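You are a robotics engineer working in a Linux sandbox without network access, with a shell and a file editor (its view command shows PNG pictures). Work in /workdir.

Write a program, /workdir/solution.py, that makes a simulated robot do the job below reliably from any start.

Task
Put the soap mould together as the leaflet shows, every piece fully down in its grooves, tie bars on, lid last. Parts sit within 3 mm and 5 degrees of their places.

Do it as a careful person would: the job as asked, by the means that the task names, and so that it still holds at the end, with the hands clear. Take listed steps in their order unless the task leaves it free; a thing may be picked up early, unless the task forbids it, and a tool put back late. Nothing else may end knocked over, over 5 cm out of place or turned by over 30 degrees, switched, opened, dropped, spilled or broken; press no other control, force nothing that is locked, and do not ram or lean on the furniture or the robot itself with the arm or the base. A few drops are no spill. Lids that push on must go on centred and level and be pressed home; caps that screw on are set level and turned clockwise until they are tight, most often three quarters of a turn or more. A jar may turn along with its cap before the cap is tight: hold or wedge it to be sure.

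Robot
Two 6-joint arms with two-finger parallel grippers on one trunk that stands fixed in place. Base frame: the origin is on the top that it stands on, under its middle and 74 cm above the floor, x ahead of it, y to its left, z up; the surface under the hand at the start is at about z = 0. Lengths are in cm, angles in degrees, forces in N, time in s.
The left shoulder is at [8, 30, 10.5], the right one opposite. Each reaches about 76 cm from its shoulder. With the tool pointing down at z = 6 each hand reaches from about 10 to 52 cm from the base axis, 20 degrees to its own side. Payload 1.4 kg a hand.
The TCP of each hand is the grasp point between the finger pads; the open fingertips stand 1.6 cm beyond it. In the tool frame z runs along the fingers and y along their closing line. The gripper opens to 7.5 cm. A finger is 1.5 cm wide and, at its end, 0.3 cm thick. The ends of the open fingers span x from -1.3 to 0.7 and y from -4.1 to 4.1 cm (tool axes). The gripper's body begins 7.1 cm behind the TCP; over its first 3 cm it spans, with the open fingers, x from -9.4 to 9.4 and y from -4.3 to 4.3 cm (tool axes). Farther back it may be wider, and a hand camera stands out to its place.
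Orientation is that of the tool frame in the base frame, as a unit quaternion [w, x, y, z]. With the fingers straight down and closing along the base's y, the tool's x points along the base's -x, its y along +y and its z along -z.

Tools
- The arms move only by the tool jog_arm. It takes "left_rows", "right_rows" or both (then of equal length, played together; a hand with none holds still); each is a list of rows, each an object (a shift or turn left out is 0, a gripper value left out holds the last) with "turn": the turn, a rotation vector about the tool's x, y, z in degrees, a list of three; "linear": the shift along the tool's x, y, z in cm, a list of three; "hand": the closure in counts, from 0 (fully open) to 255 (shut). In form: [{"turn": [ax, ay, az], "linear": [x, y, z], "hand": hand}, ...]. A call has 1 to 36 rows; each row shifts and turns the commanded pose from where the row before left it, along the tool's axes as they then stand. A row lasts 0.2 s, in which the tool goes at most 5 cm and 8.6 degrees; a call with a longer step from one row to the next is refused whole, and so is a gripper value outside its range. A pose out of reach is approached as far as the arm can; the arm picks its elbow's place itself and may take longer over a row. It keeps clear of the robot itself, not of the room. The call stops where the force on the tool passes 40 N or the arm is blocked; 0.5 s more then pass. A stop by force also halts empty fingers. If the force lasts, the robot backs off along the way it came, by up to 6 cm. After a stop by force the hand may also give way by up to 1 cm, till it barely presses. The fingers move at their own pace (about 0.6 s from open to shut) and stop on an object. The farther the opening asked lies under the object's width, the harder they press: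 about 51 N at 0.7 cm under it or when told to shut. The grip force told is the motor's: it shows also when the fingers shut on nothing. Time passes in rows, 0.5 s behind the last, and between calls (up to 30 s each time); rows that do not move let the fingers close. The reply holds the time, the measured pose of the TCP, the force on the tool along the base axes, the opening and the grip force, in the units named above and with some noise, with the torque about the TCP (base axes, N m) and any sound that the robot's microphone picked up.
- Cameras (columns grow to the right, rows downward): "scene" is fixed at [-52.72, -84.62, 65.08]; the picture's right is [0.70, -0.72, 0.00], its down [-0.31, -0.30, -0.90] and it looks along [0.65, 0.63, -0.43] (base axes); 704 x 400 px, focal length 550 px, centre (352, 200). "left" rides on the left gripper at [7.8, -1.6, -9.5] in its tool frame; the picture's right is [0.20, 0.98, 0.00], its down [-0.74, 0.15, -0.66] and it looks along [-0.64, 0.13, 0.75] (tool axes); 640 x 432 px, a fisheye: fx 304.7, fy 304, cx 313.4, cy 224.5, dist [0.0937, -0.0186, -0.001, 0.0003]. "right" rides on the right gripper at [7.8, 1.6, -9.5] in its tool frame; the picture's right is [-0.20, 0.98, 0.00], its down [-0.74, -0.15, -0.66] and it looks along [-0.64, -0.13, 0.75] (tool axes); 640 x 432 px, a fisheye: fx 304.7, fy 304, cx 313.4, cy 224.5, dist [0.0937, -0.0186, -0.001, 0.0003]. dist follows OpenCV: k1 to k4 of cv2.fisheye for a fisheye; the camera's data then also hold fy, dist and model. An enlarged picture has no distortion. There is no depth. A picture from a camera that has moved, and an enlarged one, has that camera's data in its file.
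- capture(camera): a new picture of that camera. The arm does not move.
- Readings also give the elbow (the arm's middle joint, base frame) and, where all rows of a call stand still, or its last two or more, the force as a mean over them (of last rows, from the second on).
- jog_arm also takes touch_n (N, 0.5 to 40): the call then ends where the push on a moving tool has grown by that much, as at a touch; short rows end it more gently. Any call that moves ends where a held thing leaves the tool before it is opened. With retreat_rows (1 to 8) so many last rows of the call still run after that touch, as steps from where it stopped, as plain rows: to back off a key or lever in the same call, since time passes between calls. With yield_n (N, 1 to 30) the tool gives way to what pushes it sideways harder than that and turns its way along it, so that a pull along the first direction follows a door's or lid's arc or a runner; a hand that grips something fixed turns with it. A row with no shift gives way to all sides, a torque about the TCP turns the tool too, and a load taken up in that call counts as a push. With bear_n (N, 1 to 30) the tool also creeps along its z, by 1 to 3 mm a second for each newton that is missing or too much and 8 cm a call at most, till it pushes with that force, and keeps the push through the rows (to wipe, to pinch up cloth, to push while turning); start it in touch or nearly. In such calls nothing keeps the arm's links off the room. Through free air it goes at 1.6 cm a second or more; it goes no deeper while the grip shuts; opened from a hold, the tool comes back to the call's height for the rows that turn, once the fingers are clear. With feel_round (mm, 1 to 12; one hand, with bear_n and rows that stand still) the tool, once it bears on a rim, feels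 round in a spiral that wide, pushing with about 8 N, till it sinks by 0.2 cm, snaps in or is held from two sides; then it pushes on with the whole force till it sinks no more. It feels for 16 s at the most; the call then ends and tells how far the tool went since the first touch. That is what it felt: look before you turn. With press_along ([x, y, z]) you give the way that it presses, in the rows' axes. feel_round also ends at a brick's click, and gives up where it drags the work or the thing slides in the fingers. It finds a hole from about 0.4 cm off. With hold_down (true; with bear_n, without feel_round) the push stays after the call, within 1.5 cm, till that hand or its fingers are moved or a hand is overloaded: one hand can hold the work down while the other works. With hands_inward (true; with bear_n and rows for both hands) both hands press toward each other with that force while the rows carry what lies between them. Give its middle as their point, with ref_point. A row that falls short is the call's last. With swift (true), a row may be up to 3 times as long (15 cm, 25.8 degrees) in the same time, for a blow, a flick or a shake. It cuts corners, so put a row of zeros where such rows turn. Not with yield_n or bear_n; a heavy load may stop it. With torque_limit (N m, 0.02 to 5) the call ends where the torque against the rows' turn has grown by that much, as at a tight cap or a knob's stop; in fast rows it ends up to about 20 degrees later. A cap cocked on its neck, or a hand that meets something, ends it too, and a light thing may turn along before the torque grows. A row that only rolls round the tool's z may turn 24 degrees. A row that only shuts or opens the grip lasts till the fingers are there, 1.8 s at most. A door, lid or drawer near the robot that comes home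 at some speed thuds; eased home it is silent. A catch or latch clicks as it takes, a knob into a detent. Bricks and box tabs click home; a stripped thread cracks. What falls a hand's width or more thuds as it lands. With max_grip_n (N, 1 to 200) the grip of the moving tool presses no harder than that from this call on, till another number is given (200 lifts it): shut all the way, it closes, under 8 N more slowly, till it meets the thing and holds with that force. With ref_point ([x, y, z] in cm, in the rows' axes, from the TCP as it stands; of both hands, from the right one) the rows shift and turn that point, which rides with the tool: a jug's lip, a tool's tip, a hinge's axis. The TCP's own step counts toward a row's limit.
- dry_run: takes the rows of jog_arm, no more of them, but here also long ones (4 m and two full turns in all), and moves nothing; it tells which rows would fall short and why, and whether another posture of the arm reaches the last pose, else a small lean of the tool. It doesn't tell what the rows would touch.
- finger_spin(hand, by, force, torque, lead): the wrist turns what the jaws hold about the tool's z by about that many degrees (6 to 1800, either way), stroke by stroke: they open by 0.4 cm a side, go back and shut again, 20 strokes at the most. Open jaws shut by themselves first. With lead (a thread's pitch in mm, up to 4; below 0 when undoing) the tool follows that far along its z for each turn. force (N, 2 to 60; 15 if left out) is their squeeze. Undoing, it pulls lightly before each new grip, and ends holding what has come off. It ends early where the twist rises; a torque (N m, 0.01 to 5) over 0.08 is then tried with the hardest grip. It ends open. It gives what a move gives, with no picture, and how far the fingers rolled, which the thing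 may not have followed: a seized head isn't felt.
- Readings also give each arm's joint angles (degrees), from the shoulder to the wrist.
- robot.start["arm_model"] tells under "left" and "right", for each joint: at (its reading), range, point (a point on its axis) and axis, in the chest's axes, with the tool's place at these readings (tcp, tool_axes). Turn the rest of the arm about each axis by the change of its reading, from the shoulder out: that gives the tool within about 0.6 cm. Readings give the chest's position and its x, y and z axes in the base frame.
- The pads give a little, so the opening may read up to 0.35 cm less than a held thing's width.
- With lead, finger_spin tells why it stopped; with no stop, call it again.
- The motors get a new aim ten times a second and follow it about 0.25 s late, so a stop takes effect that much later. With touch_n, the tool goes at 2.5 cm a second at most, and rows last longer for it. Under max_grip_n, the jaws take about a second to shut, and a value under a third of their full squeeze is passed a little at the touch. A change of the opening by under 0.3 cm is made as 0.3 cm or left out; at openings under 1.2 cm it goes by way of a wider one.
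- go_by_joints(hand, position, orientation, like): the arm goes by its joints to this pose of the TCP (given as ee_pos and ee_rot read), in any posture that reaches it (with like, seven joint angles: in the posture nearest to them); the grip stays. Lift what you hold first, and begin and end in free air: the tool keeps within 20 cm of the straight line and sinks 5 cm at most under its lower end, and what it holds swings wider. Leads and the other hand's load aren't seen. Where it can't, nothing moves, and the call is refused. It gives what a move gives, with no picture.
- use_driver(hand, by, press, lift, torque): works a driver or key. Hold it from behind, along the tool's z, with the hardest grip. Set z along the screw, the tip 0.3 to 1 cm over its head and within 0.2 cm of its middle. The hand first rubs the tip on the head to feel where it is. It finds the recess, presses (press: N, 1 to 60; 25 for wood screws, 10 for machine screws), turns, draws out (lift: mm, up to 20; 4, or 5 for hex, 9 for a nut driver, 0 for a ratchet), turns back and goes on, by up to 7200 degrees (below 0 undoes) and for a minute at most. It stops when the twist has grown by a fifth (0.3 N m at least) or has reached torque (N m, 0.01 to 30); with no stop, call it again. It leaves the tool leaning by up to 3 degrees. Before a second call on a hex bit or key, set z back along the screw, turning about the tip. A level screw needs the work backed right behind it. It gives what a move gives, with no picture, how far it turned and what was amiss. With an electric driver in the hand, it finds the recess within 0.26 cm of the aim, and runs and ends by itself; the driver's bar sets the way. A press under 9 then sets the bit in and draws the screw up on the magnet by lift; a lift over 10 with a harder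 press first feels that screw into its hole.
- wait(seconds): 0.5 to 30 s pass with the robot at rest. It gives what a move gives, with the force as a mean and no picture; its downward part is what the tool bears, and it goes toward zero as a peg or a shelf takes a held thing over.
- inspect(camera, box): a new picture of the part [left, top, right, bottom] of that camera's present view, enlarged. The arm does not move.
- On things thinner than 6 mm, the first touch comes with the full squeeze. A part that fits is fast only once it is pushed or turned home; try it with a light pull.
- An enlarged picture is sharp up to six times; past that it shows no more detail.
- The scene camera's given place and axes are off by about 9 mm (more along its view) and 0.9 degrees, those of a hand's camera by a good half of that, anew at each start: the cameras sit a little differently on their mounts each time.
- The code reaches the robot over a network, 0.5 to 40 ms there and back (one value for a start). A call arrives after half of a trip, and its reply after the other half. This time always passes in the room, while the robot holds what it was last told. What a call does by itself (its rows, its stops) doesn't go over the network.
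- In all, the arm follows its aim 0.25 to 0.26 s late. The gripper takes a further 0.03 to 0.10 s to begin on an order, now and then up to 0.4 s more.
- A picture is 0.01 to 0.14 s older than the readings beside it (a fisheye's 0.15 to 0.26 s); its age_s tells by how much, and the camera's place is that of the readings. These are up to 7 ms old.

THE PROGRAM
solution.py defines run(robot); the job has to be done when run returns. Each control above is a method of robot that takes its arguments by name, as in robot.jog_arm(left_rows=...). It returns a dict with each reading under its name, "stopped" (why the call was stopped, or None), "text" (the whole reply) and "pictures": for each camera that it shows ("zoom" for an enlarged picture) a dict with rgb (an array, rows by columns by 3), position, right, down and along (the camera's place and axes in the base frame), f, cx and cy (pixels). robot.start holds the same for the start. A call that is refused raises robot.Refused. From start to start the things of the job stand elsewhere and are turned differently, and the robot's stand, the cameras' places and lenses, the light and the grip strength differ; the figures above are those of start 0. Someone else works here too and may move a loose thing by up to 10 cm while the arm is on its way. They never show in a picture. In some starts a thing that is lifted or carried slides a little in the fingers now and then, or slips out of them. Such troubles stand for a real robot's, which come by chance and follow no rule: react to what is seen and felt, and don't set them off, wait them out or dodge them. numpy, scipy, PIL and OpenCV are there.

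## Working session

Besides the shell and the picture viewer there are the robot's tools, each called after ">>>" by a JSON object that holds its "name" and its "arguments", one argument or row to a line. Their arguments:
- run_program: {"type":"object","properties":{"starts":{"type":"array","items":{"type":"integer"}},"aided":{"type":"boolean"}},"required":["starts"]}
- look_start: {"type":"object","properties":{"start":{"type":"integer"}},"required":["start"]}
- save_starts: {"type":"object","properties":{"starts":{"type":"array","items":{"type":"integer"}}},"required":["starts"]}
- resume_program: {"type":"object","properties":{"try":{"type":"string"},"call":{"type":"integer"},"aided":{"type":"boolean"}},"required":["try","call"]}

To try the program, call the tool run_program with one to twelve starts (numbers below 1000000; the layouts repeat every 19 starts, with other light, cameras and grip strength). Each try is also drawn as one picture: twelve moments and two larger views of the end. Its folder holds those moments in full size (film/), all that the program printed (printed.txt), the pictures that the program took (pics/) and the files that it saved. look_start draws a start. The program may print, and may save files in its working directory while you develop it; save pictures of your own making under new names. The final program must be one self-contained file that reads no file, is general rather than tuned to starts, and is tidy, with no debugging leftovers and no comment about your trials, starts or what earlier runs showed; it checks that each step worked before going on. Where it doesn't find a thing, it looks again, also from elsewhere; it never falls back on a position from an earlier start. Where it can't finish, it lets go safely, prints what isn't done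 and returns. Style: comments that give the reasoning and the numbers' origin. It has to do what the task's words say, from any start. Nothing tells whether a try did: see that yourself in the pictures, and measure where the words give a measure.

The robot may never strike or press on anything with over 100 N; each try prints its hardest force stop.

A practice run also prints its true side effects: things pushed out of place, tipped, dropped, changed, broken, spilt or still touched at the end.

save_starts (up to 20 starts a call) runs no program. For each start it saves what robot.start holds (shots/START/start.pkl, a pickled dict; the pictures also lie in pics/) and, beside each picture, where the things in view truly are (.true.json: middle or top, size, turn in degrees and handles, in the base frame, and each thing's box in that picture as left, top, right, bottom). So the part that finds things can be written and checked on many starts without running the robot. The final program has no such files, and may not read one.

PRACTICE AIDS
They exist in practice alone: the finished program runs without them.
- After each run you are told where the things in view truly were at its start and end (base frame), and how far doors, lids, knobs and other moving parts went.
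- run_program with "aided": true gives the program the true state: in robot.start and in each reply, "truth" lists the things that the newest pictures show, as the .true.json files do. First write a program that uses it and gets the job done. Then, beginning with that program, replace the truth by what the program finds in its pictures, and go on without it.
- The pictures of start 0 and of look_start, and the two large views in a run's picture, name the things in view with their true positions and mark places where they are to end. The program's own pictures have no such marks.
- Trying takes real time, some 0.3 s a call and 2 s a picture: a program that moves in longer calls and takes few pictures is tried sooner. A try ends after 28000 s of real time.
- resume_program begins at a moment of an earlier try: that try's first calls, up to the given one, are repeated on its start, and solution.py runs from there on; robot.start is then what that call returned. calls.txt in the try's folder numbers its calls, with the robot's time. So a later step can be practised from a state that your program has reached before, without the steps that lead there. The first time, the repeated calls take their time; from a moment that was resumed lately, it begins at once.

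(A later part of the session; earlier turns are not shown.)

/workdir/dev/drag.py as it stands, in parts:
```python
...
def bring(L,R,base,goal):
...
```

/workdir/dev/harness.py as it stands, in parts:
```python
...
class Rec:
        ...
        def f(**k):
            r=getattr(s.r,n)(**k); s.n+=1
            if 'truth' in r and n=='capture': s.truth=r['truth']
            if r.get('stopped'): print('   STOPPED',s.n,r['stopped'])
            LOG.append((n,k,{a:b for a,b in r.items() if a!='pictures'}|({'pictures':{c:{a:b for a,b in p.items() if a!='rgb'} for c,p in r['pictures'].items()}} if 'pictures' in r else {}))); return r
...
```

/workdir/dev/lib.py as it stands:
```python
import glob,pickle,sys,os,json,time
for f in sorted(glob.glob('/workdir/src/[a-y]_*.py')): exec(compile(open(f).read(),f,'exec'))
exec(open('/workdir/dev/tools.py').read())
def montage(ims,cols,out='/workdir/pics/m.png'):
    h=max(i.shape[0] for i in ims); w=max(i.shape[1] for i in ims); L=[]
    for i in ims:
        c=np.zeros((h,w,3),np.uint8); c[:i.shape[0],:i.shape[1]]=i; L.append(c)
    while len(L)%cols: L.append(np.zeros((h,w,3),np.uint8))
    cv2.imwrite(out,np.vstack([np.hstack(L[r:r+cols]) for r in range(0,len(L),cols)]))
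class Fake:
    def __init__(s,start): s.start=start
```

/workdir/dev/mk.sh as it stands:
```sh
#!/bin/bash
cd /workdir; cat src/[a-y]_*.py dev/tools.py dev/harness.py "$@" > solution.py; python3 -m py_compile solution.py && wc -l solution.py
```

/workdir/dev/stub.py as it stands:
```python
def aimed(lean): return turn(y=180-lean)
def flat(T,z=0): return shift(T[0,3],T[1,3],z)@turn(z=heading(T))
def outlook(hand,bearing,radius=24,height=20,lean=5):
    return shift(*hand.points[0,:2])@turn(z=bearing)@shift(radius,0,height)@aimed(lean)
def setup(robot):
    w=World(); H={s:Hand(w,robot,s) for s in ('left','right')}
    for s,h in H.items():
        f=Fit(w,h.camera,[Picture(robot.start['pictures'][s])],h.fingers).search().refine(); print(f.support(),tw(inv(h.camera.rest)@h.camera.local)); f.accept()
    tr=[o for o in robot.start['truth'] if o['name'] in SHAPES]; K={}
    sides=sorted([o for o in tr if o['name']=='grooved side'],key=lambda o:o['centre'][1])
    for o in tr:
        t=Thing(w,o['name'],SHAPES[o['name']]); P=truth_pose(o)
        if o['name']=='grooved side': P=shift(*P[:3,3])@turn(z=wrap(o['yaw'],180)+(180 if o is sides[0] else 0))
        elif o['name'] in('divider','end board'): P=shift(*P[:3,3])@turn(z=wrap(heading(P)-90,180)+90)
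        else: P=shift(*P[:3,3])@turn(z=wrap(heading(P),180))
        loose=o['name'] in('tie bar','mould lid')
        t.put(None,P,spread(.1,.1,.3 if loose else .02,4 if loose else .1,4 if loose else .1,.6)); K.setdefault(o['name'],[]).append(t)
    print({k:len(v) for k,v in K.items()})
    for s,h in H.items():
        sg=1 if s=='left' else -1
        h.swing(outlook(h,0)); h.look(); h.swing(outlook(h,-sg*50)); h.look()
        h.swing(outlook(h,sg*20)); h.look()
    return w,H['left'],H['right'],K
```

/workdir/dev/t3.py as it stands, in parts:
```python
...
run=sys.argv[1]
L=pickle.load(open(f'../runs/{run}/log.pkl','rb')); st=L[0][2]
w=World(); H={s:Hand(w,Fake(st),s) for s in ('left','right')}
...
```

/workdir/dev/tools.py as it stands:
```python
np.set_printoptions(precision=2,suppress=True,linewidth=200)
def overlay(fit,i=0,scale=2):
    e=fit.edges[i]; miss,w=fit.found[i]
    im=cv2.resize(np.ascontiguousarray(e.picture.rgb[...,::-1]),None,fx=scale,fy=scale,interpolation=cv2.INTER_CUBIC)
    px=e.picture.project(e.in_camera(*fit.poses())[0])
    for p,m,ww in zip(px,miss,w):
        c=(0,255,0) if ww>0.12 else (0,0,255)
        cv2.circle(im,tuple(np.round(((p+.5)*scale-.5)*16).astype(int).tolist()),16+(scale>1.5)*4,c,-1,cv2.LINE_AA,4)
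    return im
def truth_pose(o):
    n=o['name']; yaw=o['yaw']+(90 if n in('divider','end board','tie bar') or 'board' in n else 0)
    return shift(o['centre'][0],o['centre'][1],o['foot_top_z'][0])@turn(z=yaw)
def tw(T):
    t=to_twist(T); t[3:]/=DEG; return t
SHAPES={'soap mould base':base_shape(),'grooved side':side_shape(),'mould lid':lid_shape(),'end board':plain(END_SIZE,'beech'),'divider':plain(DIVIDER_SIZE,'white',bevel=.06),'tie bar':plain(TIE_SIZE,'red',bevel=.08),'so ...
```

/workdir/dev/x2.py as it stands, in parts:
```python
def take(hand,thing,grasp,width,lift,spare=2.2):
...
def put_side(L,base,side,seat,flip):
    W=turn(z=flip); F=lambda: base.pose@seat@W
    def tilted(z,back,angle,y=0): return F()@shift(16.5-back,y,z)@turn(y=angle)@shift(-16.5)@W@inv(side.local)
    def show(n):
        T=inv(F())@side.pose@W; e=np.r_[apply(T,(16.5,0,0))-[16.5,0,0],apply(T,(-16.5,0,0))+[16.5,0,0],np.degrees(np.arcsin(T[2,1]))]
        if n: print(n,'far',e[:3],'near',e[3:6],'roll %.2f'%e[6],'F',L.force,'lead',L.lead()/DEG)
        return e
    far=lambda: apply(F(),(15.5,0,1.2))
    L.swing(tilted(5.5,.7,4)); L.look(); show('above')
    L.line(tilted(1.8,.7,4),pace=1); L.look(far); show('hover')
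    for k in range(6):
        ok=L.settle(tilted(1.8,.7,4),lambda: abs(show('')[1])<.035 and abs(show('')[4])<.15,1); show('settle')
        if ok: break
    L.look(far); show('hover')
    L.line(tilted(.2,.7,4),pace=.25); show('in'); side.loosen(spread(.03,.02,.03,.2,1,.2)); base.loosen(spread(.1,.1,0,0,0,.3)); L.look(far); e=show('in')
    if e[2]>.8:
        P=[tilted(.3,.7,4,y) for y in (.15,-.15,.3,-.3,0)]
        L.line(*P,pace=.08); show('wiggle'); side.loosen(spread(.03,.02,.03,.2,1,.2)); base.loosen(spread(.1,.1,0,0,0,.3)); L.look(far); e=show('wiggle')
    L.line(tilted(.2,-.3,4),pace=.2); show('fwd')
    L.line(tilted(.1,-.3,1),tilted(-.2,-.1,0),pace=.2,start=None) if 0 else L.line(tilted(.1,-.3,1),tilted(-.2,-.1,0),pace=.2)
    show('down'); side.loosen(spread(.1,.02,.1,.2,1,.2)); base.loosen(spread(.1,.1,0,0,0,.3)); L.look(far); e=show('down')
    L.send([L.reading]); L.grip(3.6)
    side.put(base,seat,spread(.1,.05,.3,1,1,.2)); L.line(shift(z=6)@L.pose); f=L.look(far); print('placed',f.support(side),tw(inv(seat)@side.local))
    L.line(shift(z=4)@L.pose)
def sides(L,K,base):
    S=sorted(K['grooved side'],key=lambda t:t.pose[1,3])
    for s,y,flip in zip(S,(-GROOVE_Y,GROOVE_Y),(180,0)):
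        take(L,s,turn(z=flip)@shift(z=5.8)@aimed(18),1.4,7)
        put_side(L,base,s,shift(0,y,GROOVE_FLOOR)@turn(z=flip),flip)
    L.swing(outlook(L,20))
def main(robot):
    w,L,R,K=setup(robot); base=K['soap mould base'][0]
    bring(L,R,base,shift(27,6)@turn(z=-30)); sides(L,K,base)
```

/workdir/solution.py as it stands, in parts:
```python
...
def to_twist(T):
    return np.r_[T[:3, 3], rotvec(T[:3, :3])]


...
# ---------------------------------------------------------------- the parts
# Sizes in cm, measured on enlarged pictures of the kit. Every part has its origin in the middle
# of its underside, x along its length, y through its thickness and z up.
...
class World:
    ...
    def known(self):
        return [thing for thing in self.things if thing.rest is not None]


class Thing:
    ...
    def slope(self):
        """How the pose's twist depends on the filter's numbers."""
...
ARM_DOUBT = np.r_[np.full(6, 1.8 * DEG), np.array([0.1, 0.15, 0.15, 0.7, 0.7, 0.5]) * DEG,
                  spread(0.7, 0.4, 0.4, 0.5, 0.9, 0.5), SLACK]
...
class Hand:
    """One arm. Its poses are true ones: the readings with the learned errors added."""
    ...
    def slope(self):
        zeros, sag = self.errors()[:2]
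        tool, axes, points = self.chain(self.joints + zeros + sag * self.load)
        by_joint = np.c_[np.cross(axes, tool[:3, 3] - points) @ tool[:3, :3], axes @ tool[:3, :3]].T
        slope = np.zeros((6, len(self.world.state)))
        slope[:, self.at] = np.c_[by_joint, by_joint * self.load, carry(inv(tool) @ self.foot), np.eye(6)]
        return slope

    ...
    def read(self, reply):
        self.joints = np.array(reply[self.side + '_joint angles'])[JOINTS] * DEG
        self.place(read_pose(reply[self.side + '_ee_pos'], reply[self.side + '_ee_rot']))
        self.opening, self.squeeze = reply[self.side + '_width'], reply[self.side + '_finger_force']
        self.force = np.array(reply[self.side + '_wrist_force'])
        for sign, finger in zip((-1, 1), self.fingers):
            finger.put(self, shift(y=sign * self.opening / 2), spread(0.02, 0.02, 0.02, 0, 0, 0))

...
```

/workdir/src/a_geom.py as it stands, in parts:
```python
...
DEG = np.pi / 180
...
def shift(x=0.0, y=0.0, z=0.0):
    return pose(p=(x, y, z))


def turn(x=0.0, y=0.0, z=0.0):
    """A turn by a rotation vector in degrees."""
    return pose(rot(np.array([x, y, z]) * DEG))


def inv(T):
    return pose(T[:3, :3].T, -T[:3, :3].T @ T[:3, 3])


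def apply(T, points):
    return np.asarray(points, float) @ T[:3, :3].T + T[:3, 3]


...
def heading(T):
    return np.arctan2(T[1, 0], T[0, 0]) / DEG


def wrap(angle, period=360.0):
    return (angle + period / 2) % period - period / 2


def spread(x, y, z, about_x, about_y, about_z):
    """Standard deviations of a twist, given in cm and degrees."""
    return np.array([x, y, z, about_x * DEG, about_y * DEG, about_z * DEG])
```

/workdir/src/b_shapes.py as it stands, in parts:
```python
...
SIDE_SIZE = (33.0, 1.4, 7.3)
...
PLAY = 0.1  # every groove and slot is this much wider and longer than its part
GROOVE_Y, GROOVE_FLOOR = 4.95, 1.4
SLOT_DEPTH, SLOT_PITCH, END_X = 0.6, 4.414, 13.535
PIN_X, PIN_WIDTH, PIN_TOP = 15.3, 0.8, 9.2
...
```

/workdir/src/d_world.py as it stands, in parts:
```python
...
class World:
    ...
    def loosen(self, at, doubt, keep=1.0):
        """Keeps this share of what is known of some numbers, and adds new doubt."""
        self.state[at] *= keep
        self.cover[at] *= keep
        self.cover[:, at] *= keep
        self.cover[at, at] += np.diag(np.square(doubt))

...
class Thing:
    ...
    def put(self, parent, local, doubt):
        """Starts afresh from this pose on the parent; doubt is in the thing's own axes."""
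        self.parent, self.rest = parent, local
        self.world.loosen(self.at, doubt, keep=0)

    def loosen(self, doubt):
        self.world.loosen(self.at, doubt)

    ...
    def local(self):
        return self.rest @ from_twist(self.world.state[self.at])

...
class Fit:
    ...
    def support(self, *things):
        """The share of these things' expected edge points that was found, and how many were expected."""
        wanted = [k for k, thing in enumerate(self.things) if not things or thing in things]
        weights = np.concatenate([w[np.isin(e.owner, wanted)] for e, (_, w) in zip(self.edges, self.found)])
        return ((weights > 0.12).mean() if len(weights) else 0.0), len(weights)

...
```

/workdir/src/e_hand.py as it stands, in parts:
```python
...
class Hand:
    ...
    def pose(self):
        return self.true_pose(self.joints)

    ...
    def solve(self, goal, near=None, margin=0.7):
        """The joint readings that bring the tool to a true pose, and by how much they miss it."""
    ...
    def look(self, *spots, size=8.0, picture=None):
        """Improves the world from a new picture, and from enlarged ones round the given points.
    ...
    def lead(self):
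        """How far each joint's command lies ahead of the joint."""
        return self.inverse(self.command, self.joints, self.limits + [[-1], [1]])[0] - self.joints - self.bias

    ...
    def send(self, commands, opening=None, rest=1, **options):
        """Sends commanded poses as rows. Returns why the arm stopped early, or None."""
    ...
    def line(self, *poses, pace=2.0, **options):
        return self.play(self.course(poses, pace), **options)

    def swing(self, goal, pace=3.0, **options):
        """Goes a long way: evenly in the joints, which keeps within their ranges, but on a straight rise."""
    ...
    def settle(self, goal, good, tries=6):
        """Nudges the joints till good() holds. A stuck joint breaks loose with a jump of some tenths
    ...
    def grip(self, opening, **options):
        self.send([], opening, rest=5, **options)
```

```bash
cd /workdir && sed -i 's/GROOVE_Y, GROOVE_FLOOR = 4.95, 1.4/GROOVE_Y, GROOVE_FLOOR = 4.95, 1.2/' src/b_shapes.py && sed -i 's/tilted(1.8,/tilted(2.0,/g; s/tilted(.2,/tilted(.3,/g; s/tilted(5.5,/tilted(5.7,/' dev/x2.py && sed -i '/^def main/,$d' dev/x2.py && sed -i 's/    L.swing(outlook(L,20))/    L.swing(outlook(L,20)); return S/' dev/x2.py && cat > dev/x3.py <<'E'
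def span(base,S,x,z):
    near,far=[apply(s.pose,(x*np.sign(s.local[0,0]),0,SIDE_SIZE[2])) for s in S]
    mid=(near+far)/2; d=far-near
    return shift(mid[0],mid[1],z)@turn(z=np.degrees(np.arctan2(d[1],d[0])))
def shake(base,S,part):
    part.loosen(spread(.05,.02,.05,.2,1.5,.2)); base.loosen(spread(.03,.03,0,0,0,.1))
    for s in S: s.loosen(spread(.03,.02,0,1,0,.05))
def put_plate(R,base,S,plate,x):
    F=lambda: span(base,S,x,2.6); H=5.9
    def tilted(z,back,angle,y=0): return F()@shift(4.8-back,y,z)@turn(y=angle)@shift(-4.8)@inv(plate.local)
    def show(n):
        T=inv(F())@plate.pose; e=np.r_[apply(T,(4.8,0,0))-[4.8,0,H],apply(T,(-4.8,0,0))+[4.8,0,-H],np.degrees(np.arcsin(T[2,1]))]
        if n: print(n,'far',e[:3],'near',e[3:6],'roll %.2f'%e[6],'F',R.force,'lead',R.lead()/DEG,'tilt',np.array([np.degrees(s.local[2,1]) for s in S]))
        return e
    far=lambda: apply(F(),(4.5,0,H)); near=lambda: apply(F(),(-4.5,0,H+.8))
    R.swing(tilted(H+3,.3,9)); R.look(); show('above')
    R.line(tilted(H+.6,.3,9),pace=1); R.look(far,near,size=5); show('hover')
    for k in range(8):
        ok=R.settle(tilted(H+.6,.3,9),lambda: abs(show('')[1])<.03 and abs(show('')[4])<.05 and abs(show('')[0]+.3)<.2,1); show('settle')
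        if ok: break
    R.look(far,near,size=5); show('hover')
    R.line(tilted(H-.9,.3,9),pace=.2); show('in'); shake(base,S,plate); R.look(far,size=5); e=show('in')
    if e[2]>-.3:
        P=[tilted(H-.7,.3,9,y) for y in (.15,-.15,.3,-.3,0)]
        R.line(*P,pace=.08); show('wiggle'); shake(base,S,plate); R.look(far,size=5); e=show('wiggle')
    R.line(tilted(H-.9,-.1,9),tilted(H-1.3,-.1,0),pace=.2); show('level'); shake(base,S,plate); R.look(near,size=5); e=show('level')
    if e[5]>-.3:
        P=[tilted(H-1.1,-.1,0,y) for y in (.15,-.15,.3,-.3,0)]
        R.line(*P,pace=.08); show('wiggle2'); shake(base,S,plate); R.look(near,size=5); e=show('wiggle2')
    R.line(tilted(-.2,0,0),pace=.6); show('down'); shake(base,S,plate); R.look(); e=show('down')
    R.send([R.reading]); R.grip(R.opening+1.6)
    seat=inv(base.pose)@F(); plate.put(base,seat,spread(.05,.05,.5,1,1,.5)); shake(base,S,plate); R.line(shift(z=7)@R.pose); f=R.look(); print('placed',f.support(plate),tw(inv(seat)@plate.local))
def put_tie(R,base,S,tie,x):
    F=lambda: span(base,S,x,8.5); W=turn(z=0 if (tie.local[0,0]<0) else 180)
    def at(z,y=0): return F()@shift(0,y,z)@W@inv(tie.local)
    def show(n):
        T=inv(F())@tie.pose@W; e=np.r_[apply(T,(4.95,0,0))-[4.95,0,0],apply(T,(-4.95,0,0))+[4.95,0,0],np.degrees(np.arcsin(T[2,1]))]
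        if n: print(n,'far',e[:3],'near',e[3:6],'roll %.2f'%e[6],'F',R.force,'lead',R.lead()/DEG,'tilt',np.array([np.degrees(s.local[2,1]) for s in S]))
        return e
    far=lambda: apply(F(),(4.95,0,2)); near=lambda: apply(F(),(-4.95,0,2))
    R.swing(at(5.5)); R.look(); show('above')
    R.line(at(2.5),pace=1); R.look(far,near,size=5); show('hover')
    for k in range(8):
        ok=R.settle(at(2.5),lambda: np.abs(show('')[[1,4]]).max()<.06 and abs(show('')[0])<.08,1); show('settle')
        if ok: break
    R.look(far,near,size=5); show('hover')
    R.line(at(1.1),pace=.2); show('in'); shake(base,S,tie); R.look(near,size=5); e=show('in')
    R.line(at(-.3),pace=.3); show('down'); shake(base,S,tie); R.look(near,size=5); e=show('down')
    R.send([R.reading]); R.grip(R.opening+1.6)
    seat=inv(base.pose)@F(); tie.put(base,seat,spread(.05,.05,.8,1,3,.5)); shake(base,S,tie); R.line(shift(z=6)@R.pose); f=R.look(near,far,size=5); print('placed',f.support(tie),tw(inv(seat)@tie.local))
def main(robot):
    w,L,R,K=setup(robot); base=K['soap mould base'][0]
    bring(L,R,base,shift(27,6)@turn(z=-30)); S=sides(L,K,base)
    E=sorted(K['end board'],key=lambda t:t.pose[0,3]); D=sorted(K['divider'],key=lambda t:t.pose[0,3])
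    for p,x in zip(E+D,[-END_X,END_X]+[k*SLOT_PITCH for k in range(-2,3)]):
        print('=====',p.name,x,robot.n); h=p.shape.bounds[1,2]
        take(R,p,shift(z=h-1.5)@aimed(20),p.shape.bounds[1,1]*2,9.5,1.8)
        put_plate(R,base,S,p,x)
    for p,x in zip(K['tie bar'],(-PIN_X,PIN_X)):
        print('=====',p.name,x,robot.n)
        G=[turn(z=f)@shift(z=1.85)@aimed(15) for f in (0,180)]
        g=min(G,key=lambda g:sum(R.solve(shift(z=z)@p.pose@g)[1]*100+abs(R.solve(shift(z=z)@p.pose@g)[0][5]) for z in(0,9)))
        R.swing(shift(z=12)@flat(p.pose)@g); take(R,p,g,2.2,9.5); put_tie(R,base,S,p,x)
    R.swing(outlook(R,-20))
    lid=K['mould lid'][0]; print('===== lid',robot.n)
    g=turn(z=wrap(-heading(lid.pose)-5,180))@shift(z=3.2)@aimed(15); take(L,lid,g,2.7,10,3)
    W=turn(z=0); at=lambda z: base.pose@shift(z=8.5+z)@inv(lid.local)
    L.swing(at(4)); L.look(); L.line(at(2)); L.look(); print(tw(inv(base.pose)@lid.pose)); L.line(at(-.2),pace=.4); print(tw(inv(base.pose)@lid.pose)); L.send([L.reading]); L.grip(6)
    lid.put(base,shift(z=8.5),spread(.3,.3,.3,1,1,2)); L.line(shift(z=5)@L.pose); L.look(); print(tw(lid.local)); L.swing(outlook(L,20))
E
dev/mk.sh dev/stub.py dev/drag.py dev/x2.py dev/x3.py
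```

```text
1032 solution.py
```

>>> {"name": "run_program", "arguments": {
  "starts": [3],
  "aided": true
}}

```text
start 3: the program ran to its end; ended at 528 s after 460 calls; force stops 0; side effects: none; picture: runs/010_start3/film.png
truly, at the start (base frame, cm): soap mould base middle [25.8, 6.7, 1.3], turned -31.0 degrees; grooved side middle [39.3, 54.1, 6.0], turned 8.0 degrees; grooved side middle [40.1, 48.6, 6.0], turned -172.0 degrees; mould lid middle [40.3, 37.6, 3.4], turned -1.0 degrees; end board middle [50.0, -20.7, 4.4], turned 1.0 degrees; end board middle [45.4, -20.8, 4.4], turned 1.0 degrees; divider middle [40.8, -20.9, 4.2], turned 1.0 degrees; divider middle [36.2, -21.0, 4.2], turned 1.0 degrees; divider middle [31.6, -21.1, 4.2], turned 1.0 degrees; divider middle [27.0, -21.2, 4.2], turned 1.0 degrees; divider middle [22.4, -21.3, 4.2], turned 1.0 degrees; tie bar middle [26.2, -38.3, 2.0], turned 41.0 degrees; tie bar middle [42.1, -35.5, 2.2], turned -120.0 degrees; soap mould dividers board middle [36.1, -26.0, 1.5], turned -89.0 degrees; soap mould sides board middle [40.7, 44.2, 1.5], turned -82.0 degrees; leaflet middle [64.5, 7.0, 13.3], turned -90.0 degrees
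truly, at the end (base frame, cm): soap mould base middle [26.4, 6.5, 1.3], turned -31.0 degrees; grooved side middle [29.1, 11.0, 5.8], turned -31.0 degrees; grooved side middle [23.7, 2.0, 5.8], turned 149.0 degrees; mould lid middle [37.6, 38.8, 3.4], turned -1.0 degrees; end board middle [38.0, -0.3, 5.6], turned -31.0 degrees; end board middle [14.8, 13.4, 5.6], turned -31.0 degrees; divider middle [34.0, 2.1, 5.4], turned -31.0 degrees; divider middle [30.1, 4.1, 5.4], turned -31.0 degrees; divider middle [26.3, 6.4, 7.1], turned -32.0 degrees; divider middle [22.6, 8.7, 5.4], turned -31.0 degrees; divider middle [18.8, 11.0, 5.4], turned -31.0 degrees; tie bar middle [14.6, 13.3, 9.8], turned -135.0 degrees; tie bar middle [39.2, -1.4, 11.2], turned -31.0 degrees; soap mould sides board middle [40.7, 44.2, 1.5], turned -82.0 degrees; soap mould dividers board middle [36.0, -26.0, 1.5], turned -89.0 degrees
 0.07 -0.18 -0.01] chi 5.6 
hover far [-0.09 -0.08  2.12] near [-0.09 -0.06  2.21] roll 0.31 F [4.1 2.7 2.2] lead [ 0.18 -0.8   0.14 -0.22 -0.45 -0.37] tilt [-4.95 -3.14]
settle far [-0.08 -0.14  2.23] near [-0.08 -0.13  2.3 ] roll 0.06 F [1.8 0.6 0.8] lead [ 0.36 -1.14  0.2  -0.39  0.26 -0.29] tilt [-4.95 -3.14]
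settle far [0.05 0.04 2.71] near [0.05 0.04 2.65] roll -0.15 F [2.  0.9 2. ] lead [ 0.28 -0.75 -0.12 -0.1   0.26  0.23] tilt [-4.95 -3.14]
   look 427 right 0.88 1131 inn [ 0.02 -0.11 -0.    0.14  0.08  0.07] chi 6.6 
hover far [-0.02  0.13  2.59] near [-0.02  0.13  2.55] roll -0.02 F [2.  0.9 2. ] lead [ 0.28 -0.62 -0.37 -0.07  0.23  0.2 ] tilt [-4.94 -3.1 ]
in far [-0.24 -0.07  1.87] near [-0.24 -0.03  1.8 ] roll -0.30 F [-0.1  0.2  4.3] lead [ 0.04  0.49  0.45 -0.77  0.14 -0.24] tilt [-4.94 -3.1 ]
   look 430 right 0.86 1132 inn [ 0.06 -0.02 -0.08 -0.07  0.31 -0.02] chi 7.4 
in far [-0.26  0.17  1.94] near [-0.26  0.17  1.84] roll -0.08 F [-0.1  0.2  4.3] lead [ 0.07  0.82 -0.1  -0.5   0.23 -0.23] tilt [-4.89 -2.87]
down far [-0.17  0.16  1.93] near [-0.16  0.16  1.61] roll -0.56 F [ 0.4  0.2 11.5] lead [ 0.06  2.93  1.1  -1.42  0.38 -0.39] tilt [-4.89 -2.87]
   look 433 right 0.87 1067 inn [-0.03  0.02 -0.09 -0.08  0.02 -0.  ] chi 4.7 ['divider']
down far [-0.25  0.13  1.89] near [-0.25  0.16  1.83] roll -0.65 F [ 0.4  0.2 11.5] lead [ 0.05  3.07  0.89 -1.35  0.33 -0.39] tilt [-4.9  -2.83]
   look 439 right 0.74 957 inn [-0.07 -0.06 -0.04 -0.02  0.02  0.08] chi 3.3 ['soap mould base', 'soap mould dividers board']
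placed (np.float64(0.3840304182509506), 263) [-0.   -0.03  0.75  0.23 -0.43 -0.18]
===== lid 440
   look 442 left 0.94 199 inn [ 0.17  0.01 -0.04  0.33  0.05 -0.18] chi 2.9 
   look 444 left 0.91 117 inn [ 0.03  0.05  0.1  -0.13 -0.39 -0.  ] chi 4.6 ['mould lid']
at [-0.11  0.15 -0.08 -0.17  0.1  -0.17]
at [ 0.09 -0.07  0.23 -0.03 -0.03  0.05]
grip 0.0 43.0 [ 0.09 -0.08  0.24 -0.03 -0.03  0.05]
lifted [-0.1 -0.4 -2. ]
   look 450 left 0.92 63 inn [ 0.03 -0.    0.05  0.13  0.09  0.1 ] chi 1.0 ['mould lid']
held (0.0, 0) [ 0.02 -0.    0.26  0.    0.03 -0.  ]
   look 452 left 0.80 253 inn [0.04 0.02 0.06 0.04 0.06 0.01] chi 0.8 ['mould lid', 'tie bar']
   look 454 left 0.72 365 inn [ 0.   -0.06 -0.01 -0.04  0.12  0.04] chi 8.3 ['tie bar']
[-0.21  0.02  8.91  0.55 -2.61  0.71]
[ 0.1  -0.03  8.29  0.18 -0.16 -0.12]
   look 459 left 0.87 374 inn [ 0.01  0.03  0.04  0.08 -0.05  0.03] chi 3.9 ['tie bar']
[ 0.75 -0.11  9.    0.83 -0.22 -0.31]
```

```bash
cd /workdir/runs/010_start3 && awk '/=====/{f=1} f' printed.txt | grep -v "look\|^settle\|^at\|^above" | sed 's/lead \[[^]]*\]//' | cut -c1-140 | head -90; grep -c settle printed.txt
```

```text
===== end board -13.535 106
grip 0.91 58.0 [ 0.01 -0.09 -0.01 -0.04  0.02 -0.2 ]
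lifted [-0.4 -0.4 -1.6]
held (np.float64(0.5972222222222222), 72) [ 0.21  0.01  0.12 -0.49 -1.35 -0.41]
hover far [-0.46  0.05 -0.18] near [-0.34  0.08  1.28] roll -0.16 F [-0.6 -2.9 -0.7]  tilt [-0.1   0.33]
hover far [-0.37 -0.08  0.88] near [-0.28 -0.07  2.17] roll 0.41 F [-0.8 -0.8 -1.7]  tilt [-0.08  0.33]
in far [-0.61 -0.16 -1.35] near [-0.47 -0.14  0.31] roll -0.46 F [-0.4  0.  -0.7]  tilt [-0.08  0.33]
in far [-0.68 -0.24 -1.35] near [-0.53 -0.21  0.32] roll -0.51 F [-0.4  0.  -0.7]  tilt [-0.31  0.08]
level far [-0.13 -0.07 -1.91] near [-0.13 -0.07 -1.72] roll -0.39 F [1.3 3.2 0.2]  tilt [-0.31  0.08]
level far [-0.01 -0.04 -2.  ] near [-0.01 -0.04 -1.82] roll -0.25 F [1.3 3.2 0.2]  tilt [-3.12  0.58]
down far [ 0.24 -0.01 -5.78] near [ 0.24 -0.01 -5.8 ] roll -0.28 F [0.9 2.  1.5]  tilt [-3.12  0.58]
down far [ 0.26 -0.02 -5.79] near [ 0.26 -0.03 -5.83] roll -0.20 F [0.9 2.  1.5]  tilt [-3.93  0.56]
placed (np.float64(0.4727272727272727), 55) [-0.02  0.01  0.24 -0.29  1.61  0.4 ]
===== end board 13.535 144
grip 0.91 57.7 [ 0.21 -0.13  0.28  0.34  0.14 -0.19]
lifted [-2.   0.  -0.8]
held (np.float64(0.7435897435897436), 78) [ 0.29  0.03  0.59 -0.27 -1.93 -0.03]
hover far [-0.5   0.01 -0.37] near [-0.36  0.    1.24] roll 0.04 F [1.9 1.2 0.9]  tilt [-0.29  0.75]
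hover far [-0.5   0.01 -0.38] near [-0.36  0.    1.24] roll 0.06 F [1.9 1.2 0.9]  tilt [-0.34  0.78]
in far [-0.51  0.02 -1.51] near [-0.35  0.04  0.22] roll 0.53 F [1.7 2.4 0.5]  tilt [-0.34  0.78]
in far [-0.62  0.01 -1.54] near [-0.46  0.01  0.21] roll 0.30 F [1.7 2.4 0.5]  tilt [-0.26  0.7 ]
level far [-0.08  0.02 -2.01] near [-0.08  0.01 -1.83] roll 0.45 F [2.8 2.4 0.6]  tilt [-0.26  0.7 ]
level far [ 0.01  0.03 -1.97] near [ 0.01 -0.01 -1.83] roll 0.51 F [2.8 2.4 0.6]  tilt [-2.19  0.73]
down far [ 0.21  0.12 -5.69] near [ 0.21  0.08 -5.73] roll 0.02 F [2.1 1.3 2.5]  tilt [-2.19  0.73]
down far [ 0.1   0.09 -5.67] near [ 0.1   0.01 -5.71] roll 0.11 F [2.1 1.3 2.5]  tilt [-2.21  0.45]
placed (np.float64(0.6862745098039216), 51) [-0.02  0.01  0.09 -0.57 -0.12 -0.14]
===== divider -8.828 177
grip 0.29 57.9 [-0.01 -0.19  0.05  0.45  0.05 -0.65]
lifted [ 0.3  0.4 -1.6]
held (np.float64(1.0), 73) [ 0.32  0.05  0.2  -0.14 -1.66 -0.17]
hover far [-0.45 -0.17  0.24] near [-0.33 -0.08  1.75] roll -0.67 F [-0.6  0.7  0.5]  tilt [-0.37  0.41]
hover far [-0.28  0.11  0.22] near [-0.16  0.09  1.75] roll -0.04 F [-0.5 -0.7 -1.6]  tilt [-0.22  0.4 ]
in far [-0.34 -0.1  -1.39] near [-0.21 -0.06  0.2 ] roll -0.12 F [0.9 3.2 2.1]  tilt [-0.22  0.4 ]
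in far [-0.4   0.05 -1.31] near [-0.28  0.05  0.23] roll -0.22 F [0.9 3.2 2.1]  tilt [-0.11  0.37]
level far [-0.    0.14 -1.93] near [-0.    0.11 -1.74] roll 0.34 F [1.3 2.7 0.7]  tilt [-0.11  0.37]
level far [-0.06  0.07 -1.96] near [-0.05  0.03 -1.73] roll 0.57 F [1.3 2.7 0.7]  tilt [-0.21  0.15]
down far [ 0.17  0.08 -5.51] near [ 0.17  0.06 -5.58] roll 0.25 F [0.4 1.4 3.6]  tilt [-0.21  0.15]
down far [-0.    0.09 -5.54] near [-0.    0.04 -5.55] roll 0.14 F [0.4 1.4 3.6]  tilt [-0.24 -1.45]
placed (np.float64(1.0), 54) [-0.02 -0.   -0.15  0.07 -0.06 -0.03]
===== divider -4.414 216
grip 0.29 57.8 [-0.11 -0.12 -0.11  0.34 -0.22 -0.01]
lifted [ 0.  -0.5 -0.9]
held (np.float64(1.0), 75) [ 0.15  0.05  0.01 -0.08 -1.05 -0.18]
hover far [-0.58  0.    0.29] near [-0.44  0.01  1.89] roll -0.25 F [0.5 2.4 1.7]  tilt [-0.38  0.38]
hover far [-0.3  -0.13  0.57] near [-0.18 -0.1   2.06] roll -0.19 F [1.6 1.7 0.8]  tilt [-0.28  0.37]
in far [-0.27 -0.08  0.36] near [-0.18 -0.07  1.69] roll 0.04 F [1.2 1.2 5.3]  tilt [-0.28  0.37]
in far [-0.34 -0.13  0.44] near [-0.25 -0.1   1.71] roll -0.19 F [1.2 1.2 5.3]  tilt [-0.15  0.28]
wiggle far [-0.2  -0.12  0.42] near [-0.12 -0.12  1.69] roll -0.04 F [ 0.9 -0.7  3.1]  tilt [-0.15  0.28]
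wiggle far [-0.27 -0.13  0.4 ] near [-0.19 -0.11  1.68] roll 0.13 F [ 0.9 -0.7  3.1]  tilt [-0.19 -0.01]
level far [ 0.23 -0.14  0.44] near [ 0.23 -0.14  0.19] roll -0.06 F [0.8 0.4 7.7]  tilt [-0.19 -0.01]
level far [-0.09 -0.09  0.5 ] near [-0.08 -0.1   0.24] roll 0.07 F [0.8 0.4 7.7]  tilt [ 0.11 -3.58]
wiggle2 far [-0.23 -0.07 -1.48] near [-0.23 -0.1  -1.35] roll 0.14 F [-0.5 -2.1 -1. ]  tilt [ 0.11 -3.58]
wiggle2 far [-0.05  0.06 -1.5 ] near [-0.05  0.01 -1.38] roll 0.26 F [-0.5 -2.1 -1. ]  tilt [0.07 0.39]
down far [ 0.15  0.05 -5.56] near [ 0.15  0.   -5.65] roll 0.25 F [2.  0.7 4.8]  tilt [0.07 0.39]
down far [ 0.01  0.11 -5.62] near [ 0.01  0.06 -5.55] roll 0.20 F [2.  0.7 4.8]  tilt [-0.62 -0.92]
placed (np.float64(0.9807692307692307), 52) [-0.02  0.   -0.09  0.01  0.28  0.03]
===== divider 0.0 259
grip 0.29 58.5 [ 0.06 -0.11 -0.05  0.56 -0.18 -0.  ]
lifted [ 0.5  0.9 -1.6]
held (np.float64(0.9864864864864865), 74) [ 0.22  0.06  0.15 -0.3  -1.38 -0.01]
hover far [-0.46  0.05  0.47] near [-0.33  0.11  2.04] roll -0.09 F [0.7 2.9 2.6]  tilt [-0.34  0.64]
hover far [-0.58 -0.04  0.47] near [-0.45 -0.04  2.05] roll 0.03 F [0.7 1.1 0.8]  tilt [-0.26  0.57]
in far [-0.55 -0.06 -1.19] near [-0.4  -0.04  0.48] roll -0.14 F [1.2 1.5 0. ]  tilt [-0.26  0.57]
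in far [-0.71 -0.09 -1.17] near [-0.56 -0.07  0.49] roll -0.19 F [1.2 1.5 0. ]  tilt [-0.08 -0.81]
level far [-0.17  0.01  0.24] near [-0.17  0.    0.09] roll 0.14 F [0.4 1.  7.5]  tilt [-0.08 -0.81]
level far [-0.36  0.    0.35] near [-0.36 -0.02  0.18] roll 0.19 F [0.4 1.  7.5]  tilt [-0.29 -2.3 ]
wiggle2 far [-0.17 -0.03  0.2 ] near [-0.17 -0.05  0.12] roll 0.18 F [-0.6 -2.6  5.8]  tilt [-0.29 -2.3 ]
wiggle2 far [-0.35  0.    0.26] near [-0.35 -0.04  0.19] roll 0.18 F [-0.6 -2.6  5.8]  tilt [ 0.12 -3.4 ]
down far [ 0.2  -0.09 -1.75] near [ 0.21 -0.09 -2.34] roll 0.17 F [-2.  -3.4 17.7]  tilt [ 0.12 -3.4 ]
down far [ 0.07 -0.03 -1.61] near [ 0.09 -0.02 -2.22] roll 0.19 F [-2.  -3.4 17.7]  tilt [ 0.13 -4.9 ]
placed (0.0, 0) [0. 0. 0. 0. 0. 0.]
===== divider 4.414 298
grip 0.29 58.2 [ 0.03 -0.08  0.01  0.24  0.12 -0.35]
lifted [ 0.3 -0.8 -1.5]
held (np.float64(0.958904109589041), 73) [ 0.23  0.07  0.19 -0.3  -1.51  0.05]
hover far [-0.38 -0.12  0.36] near [-0.24 -0.03  2.  ] roll -0.06 F [0.6 0.  0.4]  tilt [-4.04 -3.58]
hover far [-0.3   0.07  0.32] near [-0.18  0.06  1.87] roll -0.01 F [1.8 1.3 1.7]  tilt [-4.03 -3.53]
in far [-0.49 -0.1  -1.24] near [-0.35 -0.1   0.42] roll 0.03 F [2.4 2.4 1.3]  tilt [-4.03 -3.53]
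in far [-0.57  0.08 -1.23] near [-0.43  0.05  0.41] roll -0.08 F [2.4 2.4 1.3]  tilt [-3.94 -3.46]
level far [-0.1  -0.1  -1.67] near [-0.1  -0.03 -1.48] roll 0.22 F [ 1.4  2.6 -0.4]  tilt [-3.94 -3.46]
level far [-0.18 -0.04 -1.67] near [-0.18  0.02 -1.48] roll 0.23 F [ 1.4  2.6 -0.4]  tilt [-4.32 -3.57]
down far [-0.23  0.18 -4.01] near [-0.23  0.16 -4.14] roll -0.07 F [-0.6 -0.6 11.2]  tilt [-4.32 -3.57]
down far [-0.3   0.02 -3.88] near [-0.3   0.   -4.02] roll 0.00 F [-0.6 -0.6 11.2]  tilt [-5.5  -4.36]
placed (np.float64(1.0), 64) [-0.01  0.03 -0.17  0.09  0.08 -0.17]
===== divider 8.828 336
grip 0.29 57.8 [-0.13 -0.05  0.11  0.2  -0.12 -0.53]
lifted [ 0.4 -0.4 -0.7]
held (np.float64(1.0), 74) [ 0.19  0.03  0.11 -0.12 -0.85 -0.13]
hover far [-0.34 -0.12  0.27] near [-0.21 -0.05  1.83] roll 0.19 F [-2.6 -2.7 -1.3]  tilt [-4.77 -3.99]
hover far [-0.35 -0.    0.33] near [-0.23 -0.01  1.85] roll -0.24 F [1.4 1.  1.4]  tilt [-4.78 -4.09]
53
```

```bash
cd /workdir/runs/010_start3 && awk '/===== divider -4.414/{f=1} /===== divider 0.0/{f=0} f' printed.txt | grep "look" | cut -c1-100; ls pics | wc -l
```

```text
   look 218 right 0.85 550 inn [ 0.06  0.03  0.06  0.12  0.12 -0.12] chi 4.3 
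   look 220 right 0.89 527 inn [ 0.02 -0.02 -0.16  0.1   0.05  0.05] chi 3.3 
   look 227 right 0.86 566 inn [-0.   -0.15 -0.01 -0.13 -0.   -0.17] chi 3.0 
   look 229 right 0.86 878 inn [-0.01  0.02 -0.04  0.22  0.16 -0.03] chi 3.5 
   look 233 right 0.89 1225 inn [ 0.07 -0.05 -0.04  0.04  0.02 -0.12] chi 5.3 
   look 239 right 0.90 1229 inn [-0.05 -0.01 -0.   -0.05 -0.2   0.05] chi 6.2 
   look 242 right 0.89 1074 inn [ 0.01 -0.01 -0.06 -0.05 -0.1  -0.03] chi 3.8 
   look 246 right 0.88 1048 inn [-0.01 -0.04 -0.07 -0.07  0.03  0.13] chi 2.8 
   look 249 right 0.90 1163 inn [-0.03 -0.06 -0.14 -0.11  0.14  0.07] chi 4.4 
   look 253 right 0.88 1197 inn [ 0.03 -0.06 -0.03  0.16  0.16  0.01] chi 4.9 
   look 255 right 0.86 842 inn [ 0.04 -0.02 -0.06  0.04 -0.05  0.07] chi 4.0 
   look 259 right 0.88 923 inn [ 0.06 -0.28  0.02 -0.26  0.28 -0.07] chi 5.8 
400
```

View /workdir/runs/010_start3/o242.jpg

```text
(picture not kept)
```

```bash
cd /workdir/dev && cat > replay.py <<'E'
import pickle,cv2,glob,os,numpy as np
class Done(BaseException): pass
class Replay:
    Refused=RuntimeError
    def __init__(s,run,upto=10**9):
        s.dir=f'/workdir/runs/{run}'; s.L=pickle.load(open(s.dir+'/log.pkl','rb')); s.start=s.L[0][2]; s.n=0; s.upto=upto; s.truth=s.start.get('truth')
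        s.files={}
        for f in sorted(glob.glob(s.dir+'/pics/*.png'),key=lambda f:int(os.path.basename(f).split('_')[0]))[3:]: s.files.setdefault(f[:-4].split('_')[-1],[]).append(f)
        s.at={}; cnt={}
        for i,(n,a,r) in enumerate(s.L[1:],1):
            for c in r.get('pictures',{}): k=cnt.get(c,0); cnt[c]=k+1; s.at[i,c]=s.files[c][k] if k<len(s.files.get(c,[])) else None
    def reply(s,i):
        n,a,r=s.L[i]; r=dict(r)
        if r.get('pictures'): r['pictures']={c:dict(p,rgb=cv2.imread(s.at[i,c])[...,::-1].copy()) for c,p in r['pictures'].items()}
        return r
    def __getattr__(s,name):
        def f(**k):
            s.n+=1
            if s.n>=len(s.L) or s.n>s.upto: raise Done()
            assert s.L[s.n][0]==name,(s.n,name,s.L[s.n][0])
            r=s.reply(s.n)
            if 'truth' in r and name=='capture': s.truth=r['truth']
            return r
        return f
def load(run):
    g={}; exec(compile(open(f'/workdir/runs/{run}/solution.py').read(),'sol','exec'),g); g['SAVE'][0]=False; return g
E
cat > gather.py <<'E'
from replay import *
import sys,io,contextlib
run=sys.argv[1]; g=load(run); R=Replay(run); D=[]
H=g['Hand']; look=H.look; read=H.read
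def rd(self,reply):
    read(self,reply); self.__dict__.setdefault('hist',[]).append(self.joints.copy())
H.read=rd
def lk(self,*a,**k):
    n0=R.n+1; f=look(self,*a,**k); w=self.world
    D.append(dict(n=n0,n1=R.n,side=self.side,q=self.joints.copy(),lead=self.lead()+self.bias,hist=np.array(self.hist),load=self.load,cam=self.camera.pose,hand=self.pose,force=self.force,slack=w.state[self.slack].copy(),
       things=[(t.name,id(t),t.pose,getattr(t.parent,'name','hand' if t.parent else None),t in f.traced) for t in w.known()],truth=R.truth,opening=self.opening))
    return f
H.look=lk
out=io.StringIO()
try:
    with contextlib.redirect_stdout(out): g['main'](R)
except Done: pass
except Exception as e: print('ERR',repr(e))
print(len(D),R.n); pickle.dump(D,open(f'/workdir/runs/{run}/looks.pkl','wb'))
E
time python3 gather.py 010_start3
cat > back.py <<'E'
from lib import *
from replay import Replay
for run in sys.argv[1:]:
  D=pickle.load(open(f'../runs/{run}/looks.pkl','rb')); R=Replay(run)
  for side in ('right','left'):
    w=World(); h=Hand(w,Fake(R.start),side); V=[d for d in D if d['side']==side and np.abs(d['force'][2])<4 and np.abs(d['lead']).max()<1.6*DEG]
    def play(hist,b):
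        x=hist[0].copy()
        for q in hist: x=np.clip(x,q-b,q+b)
        return (hist[-1]-x)/b
    for name,fn in (('none',None),('lead',lambda d:d['lead']/(.3*DEG)),('tanh',lambda d:np.tanh(d['lead']/(.1*DEG))),('play.1',lambda d:play(d['hist'],.1*DEG)),('play.2',lambda d:play(d['hist'],.2*DEG)),('play.4',lambda d:play(d['hist'],.4*DEG))):
        X=[];Y=[]
        for d in V:
            h.joints=d['q']; h.load=d['load']; S=h.slope()[:,h.at][:,:18]; Y.append(to_twist(inv(h.pose)@d['hand']))
            X.append(np.c_[S,np.eye(6),S[:,:6]*(fn(d) if fn else 0)])
        Wt=np.diag(1/spread(.07,.07,.07,.17,.17,.17)**2); pr=np.r_[ARM_DOUBT[:18],spread(.1,.1,.1,.2,.2,.2),np.full(6,.3*DEG)]
        x=np.linalg.solve(np.diag(1/pr**2)+sum(a.T@Wt@a for a in X),sum(a.T@Wt@y for a,y in zip(X,Y))); r=np.array([y-a@x for a,y in zip(X,Y)]); r[:,3:]/=DEG
        print(run,side,len(V),name.ljust(8),'rms',r.std(0).round(3).tolist(),'b',x[24:]/DEG)
E
python3 back.py 010_start3
```

```text
127 460
010_start3 right 68 none     rms [0.064, 0.064, 0.066, 0.095, 0.1, 0.142] b [0. 0. 0. 0. 0. 0.]
010_start3 right 68 lead     rms [0.058, 0.063, 0.059, 0.092, 0.094, 0.137] b [-0.06 -0.02 -0.01 -0.   -0.01 -0.02]
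010_start3 right 68 tanh     rms [0.059, 0.063, 0.061, 0.092, 0.096, 0.128] b [-0.07 -0.04 -0.01  0.03 -0.03 -0.03]
010_start3 right 68 play.1   rms [0.056, 0.06, 0.06, 0.095, 0.095, 0.126] b [-0.08 -0.04 -0.    0.   -0.04 -0.03]
010_start3 right 68 play.2   rms [0.054, 0.059, 0.06, 0.095, 0.097, 0.122] b [-0.09 -0.04  0.    0.01 -0.05 -0.04]
010_start3 right 68 play.4   rms [0.057, 0.061, 0.06, 0.095, 0.099, 0.133] b [-0.08 -0.04  0.    0.01 -0.04 -0.04]
010_start3 left 30 none     rms [0.048, 0.082, 0.025, 0.104, 0.078, 0.15] b [0. 0. 0. 0. 0. 0.]
010_start3 left 30 lead     rms [0.043, 0.075, 0.022, 0.097, 0.085, 0.133] b [-0.11 -0.01 -0.01 -0.02 -0.03  0.01]
010_start3 left 30 tanh     rms [0.042, 0.074, 0.023, 0.096, 0.085, 0.124] b [-0.13 -0.02 -0.01 -0.03 -0.02 -0.  ]
010_start3 left 30 play.1   rms [0.042, 0.058, 0.025, 0.104, 0.081, 0.111] b [-0.12 -0.02 -0.01 -0.03 -0.03  0.  ]
010_start3 left 30 play.2   rms [0.045, 0.051, 0.027, 0.105, 0.081, 0.107] b [-0.14 -0.02 -0.01 -0.03 -0.03  0.01]
010_start3 left 30 play.4   rms [0.05, 0.057, 0.028, 0.105, 0.083, 0.124] b [-0.13 -0.02 -0.01 -0.03 -0.02  0.  ]
real	0m39.226s
user	1m17.377s
sys	0m0.431s
```

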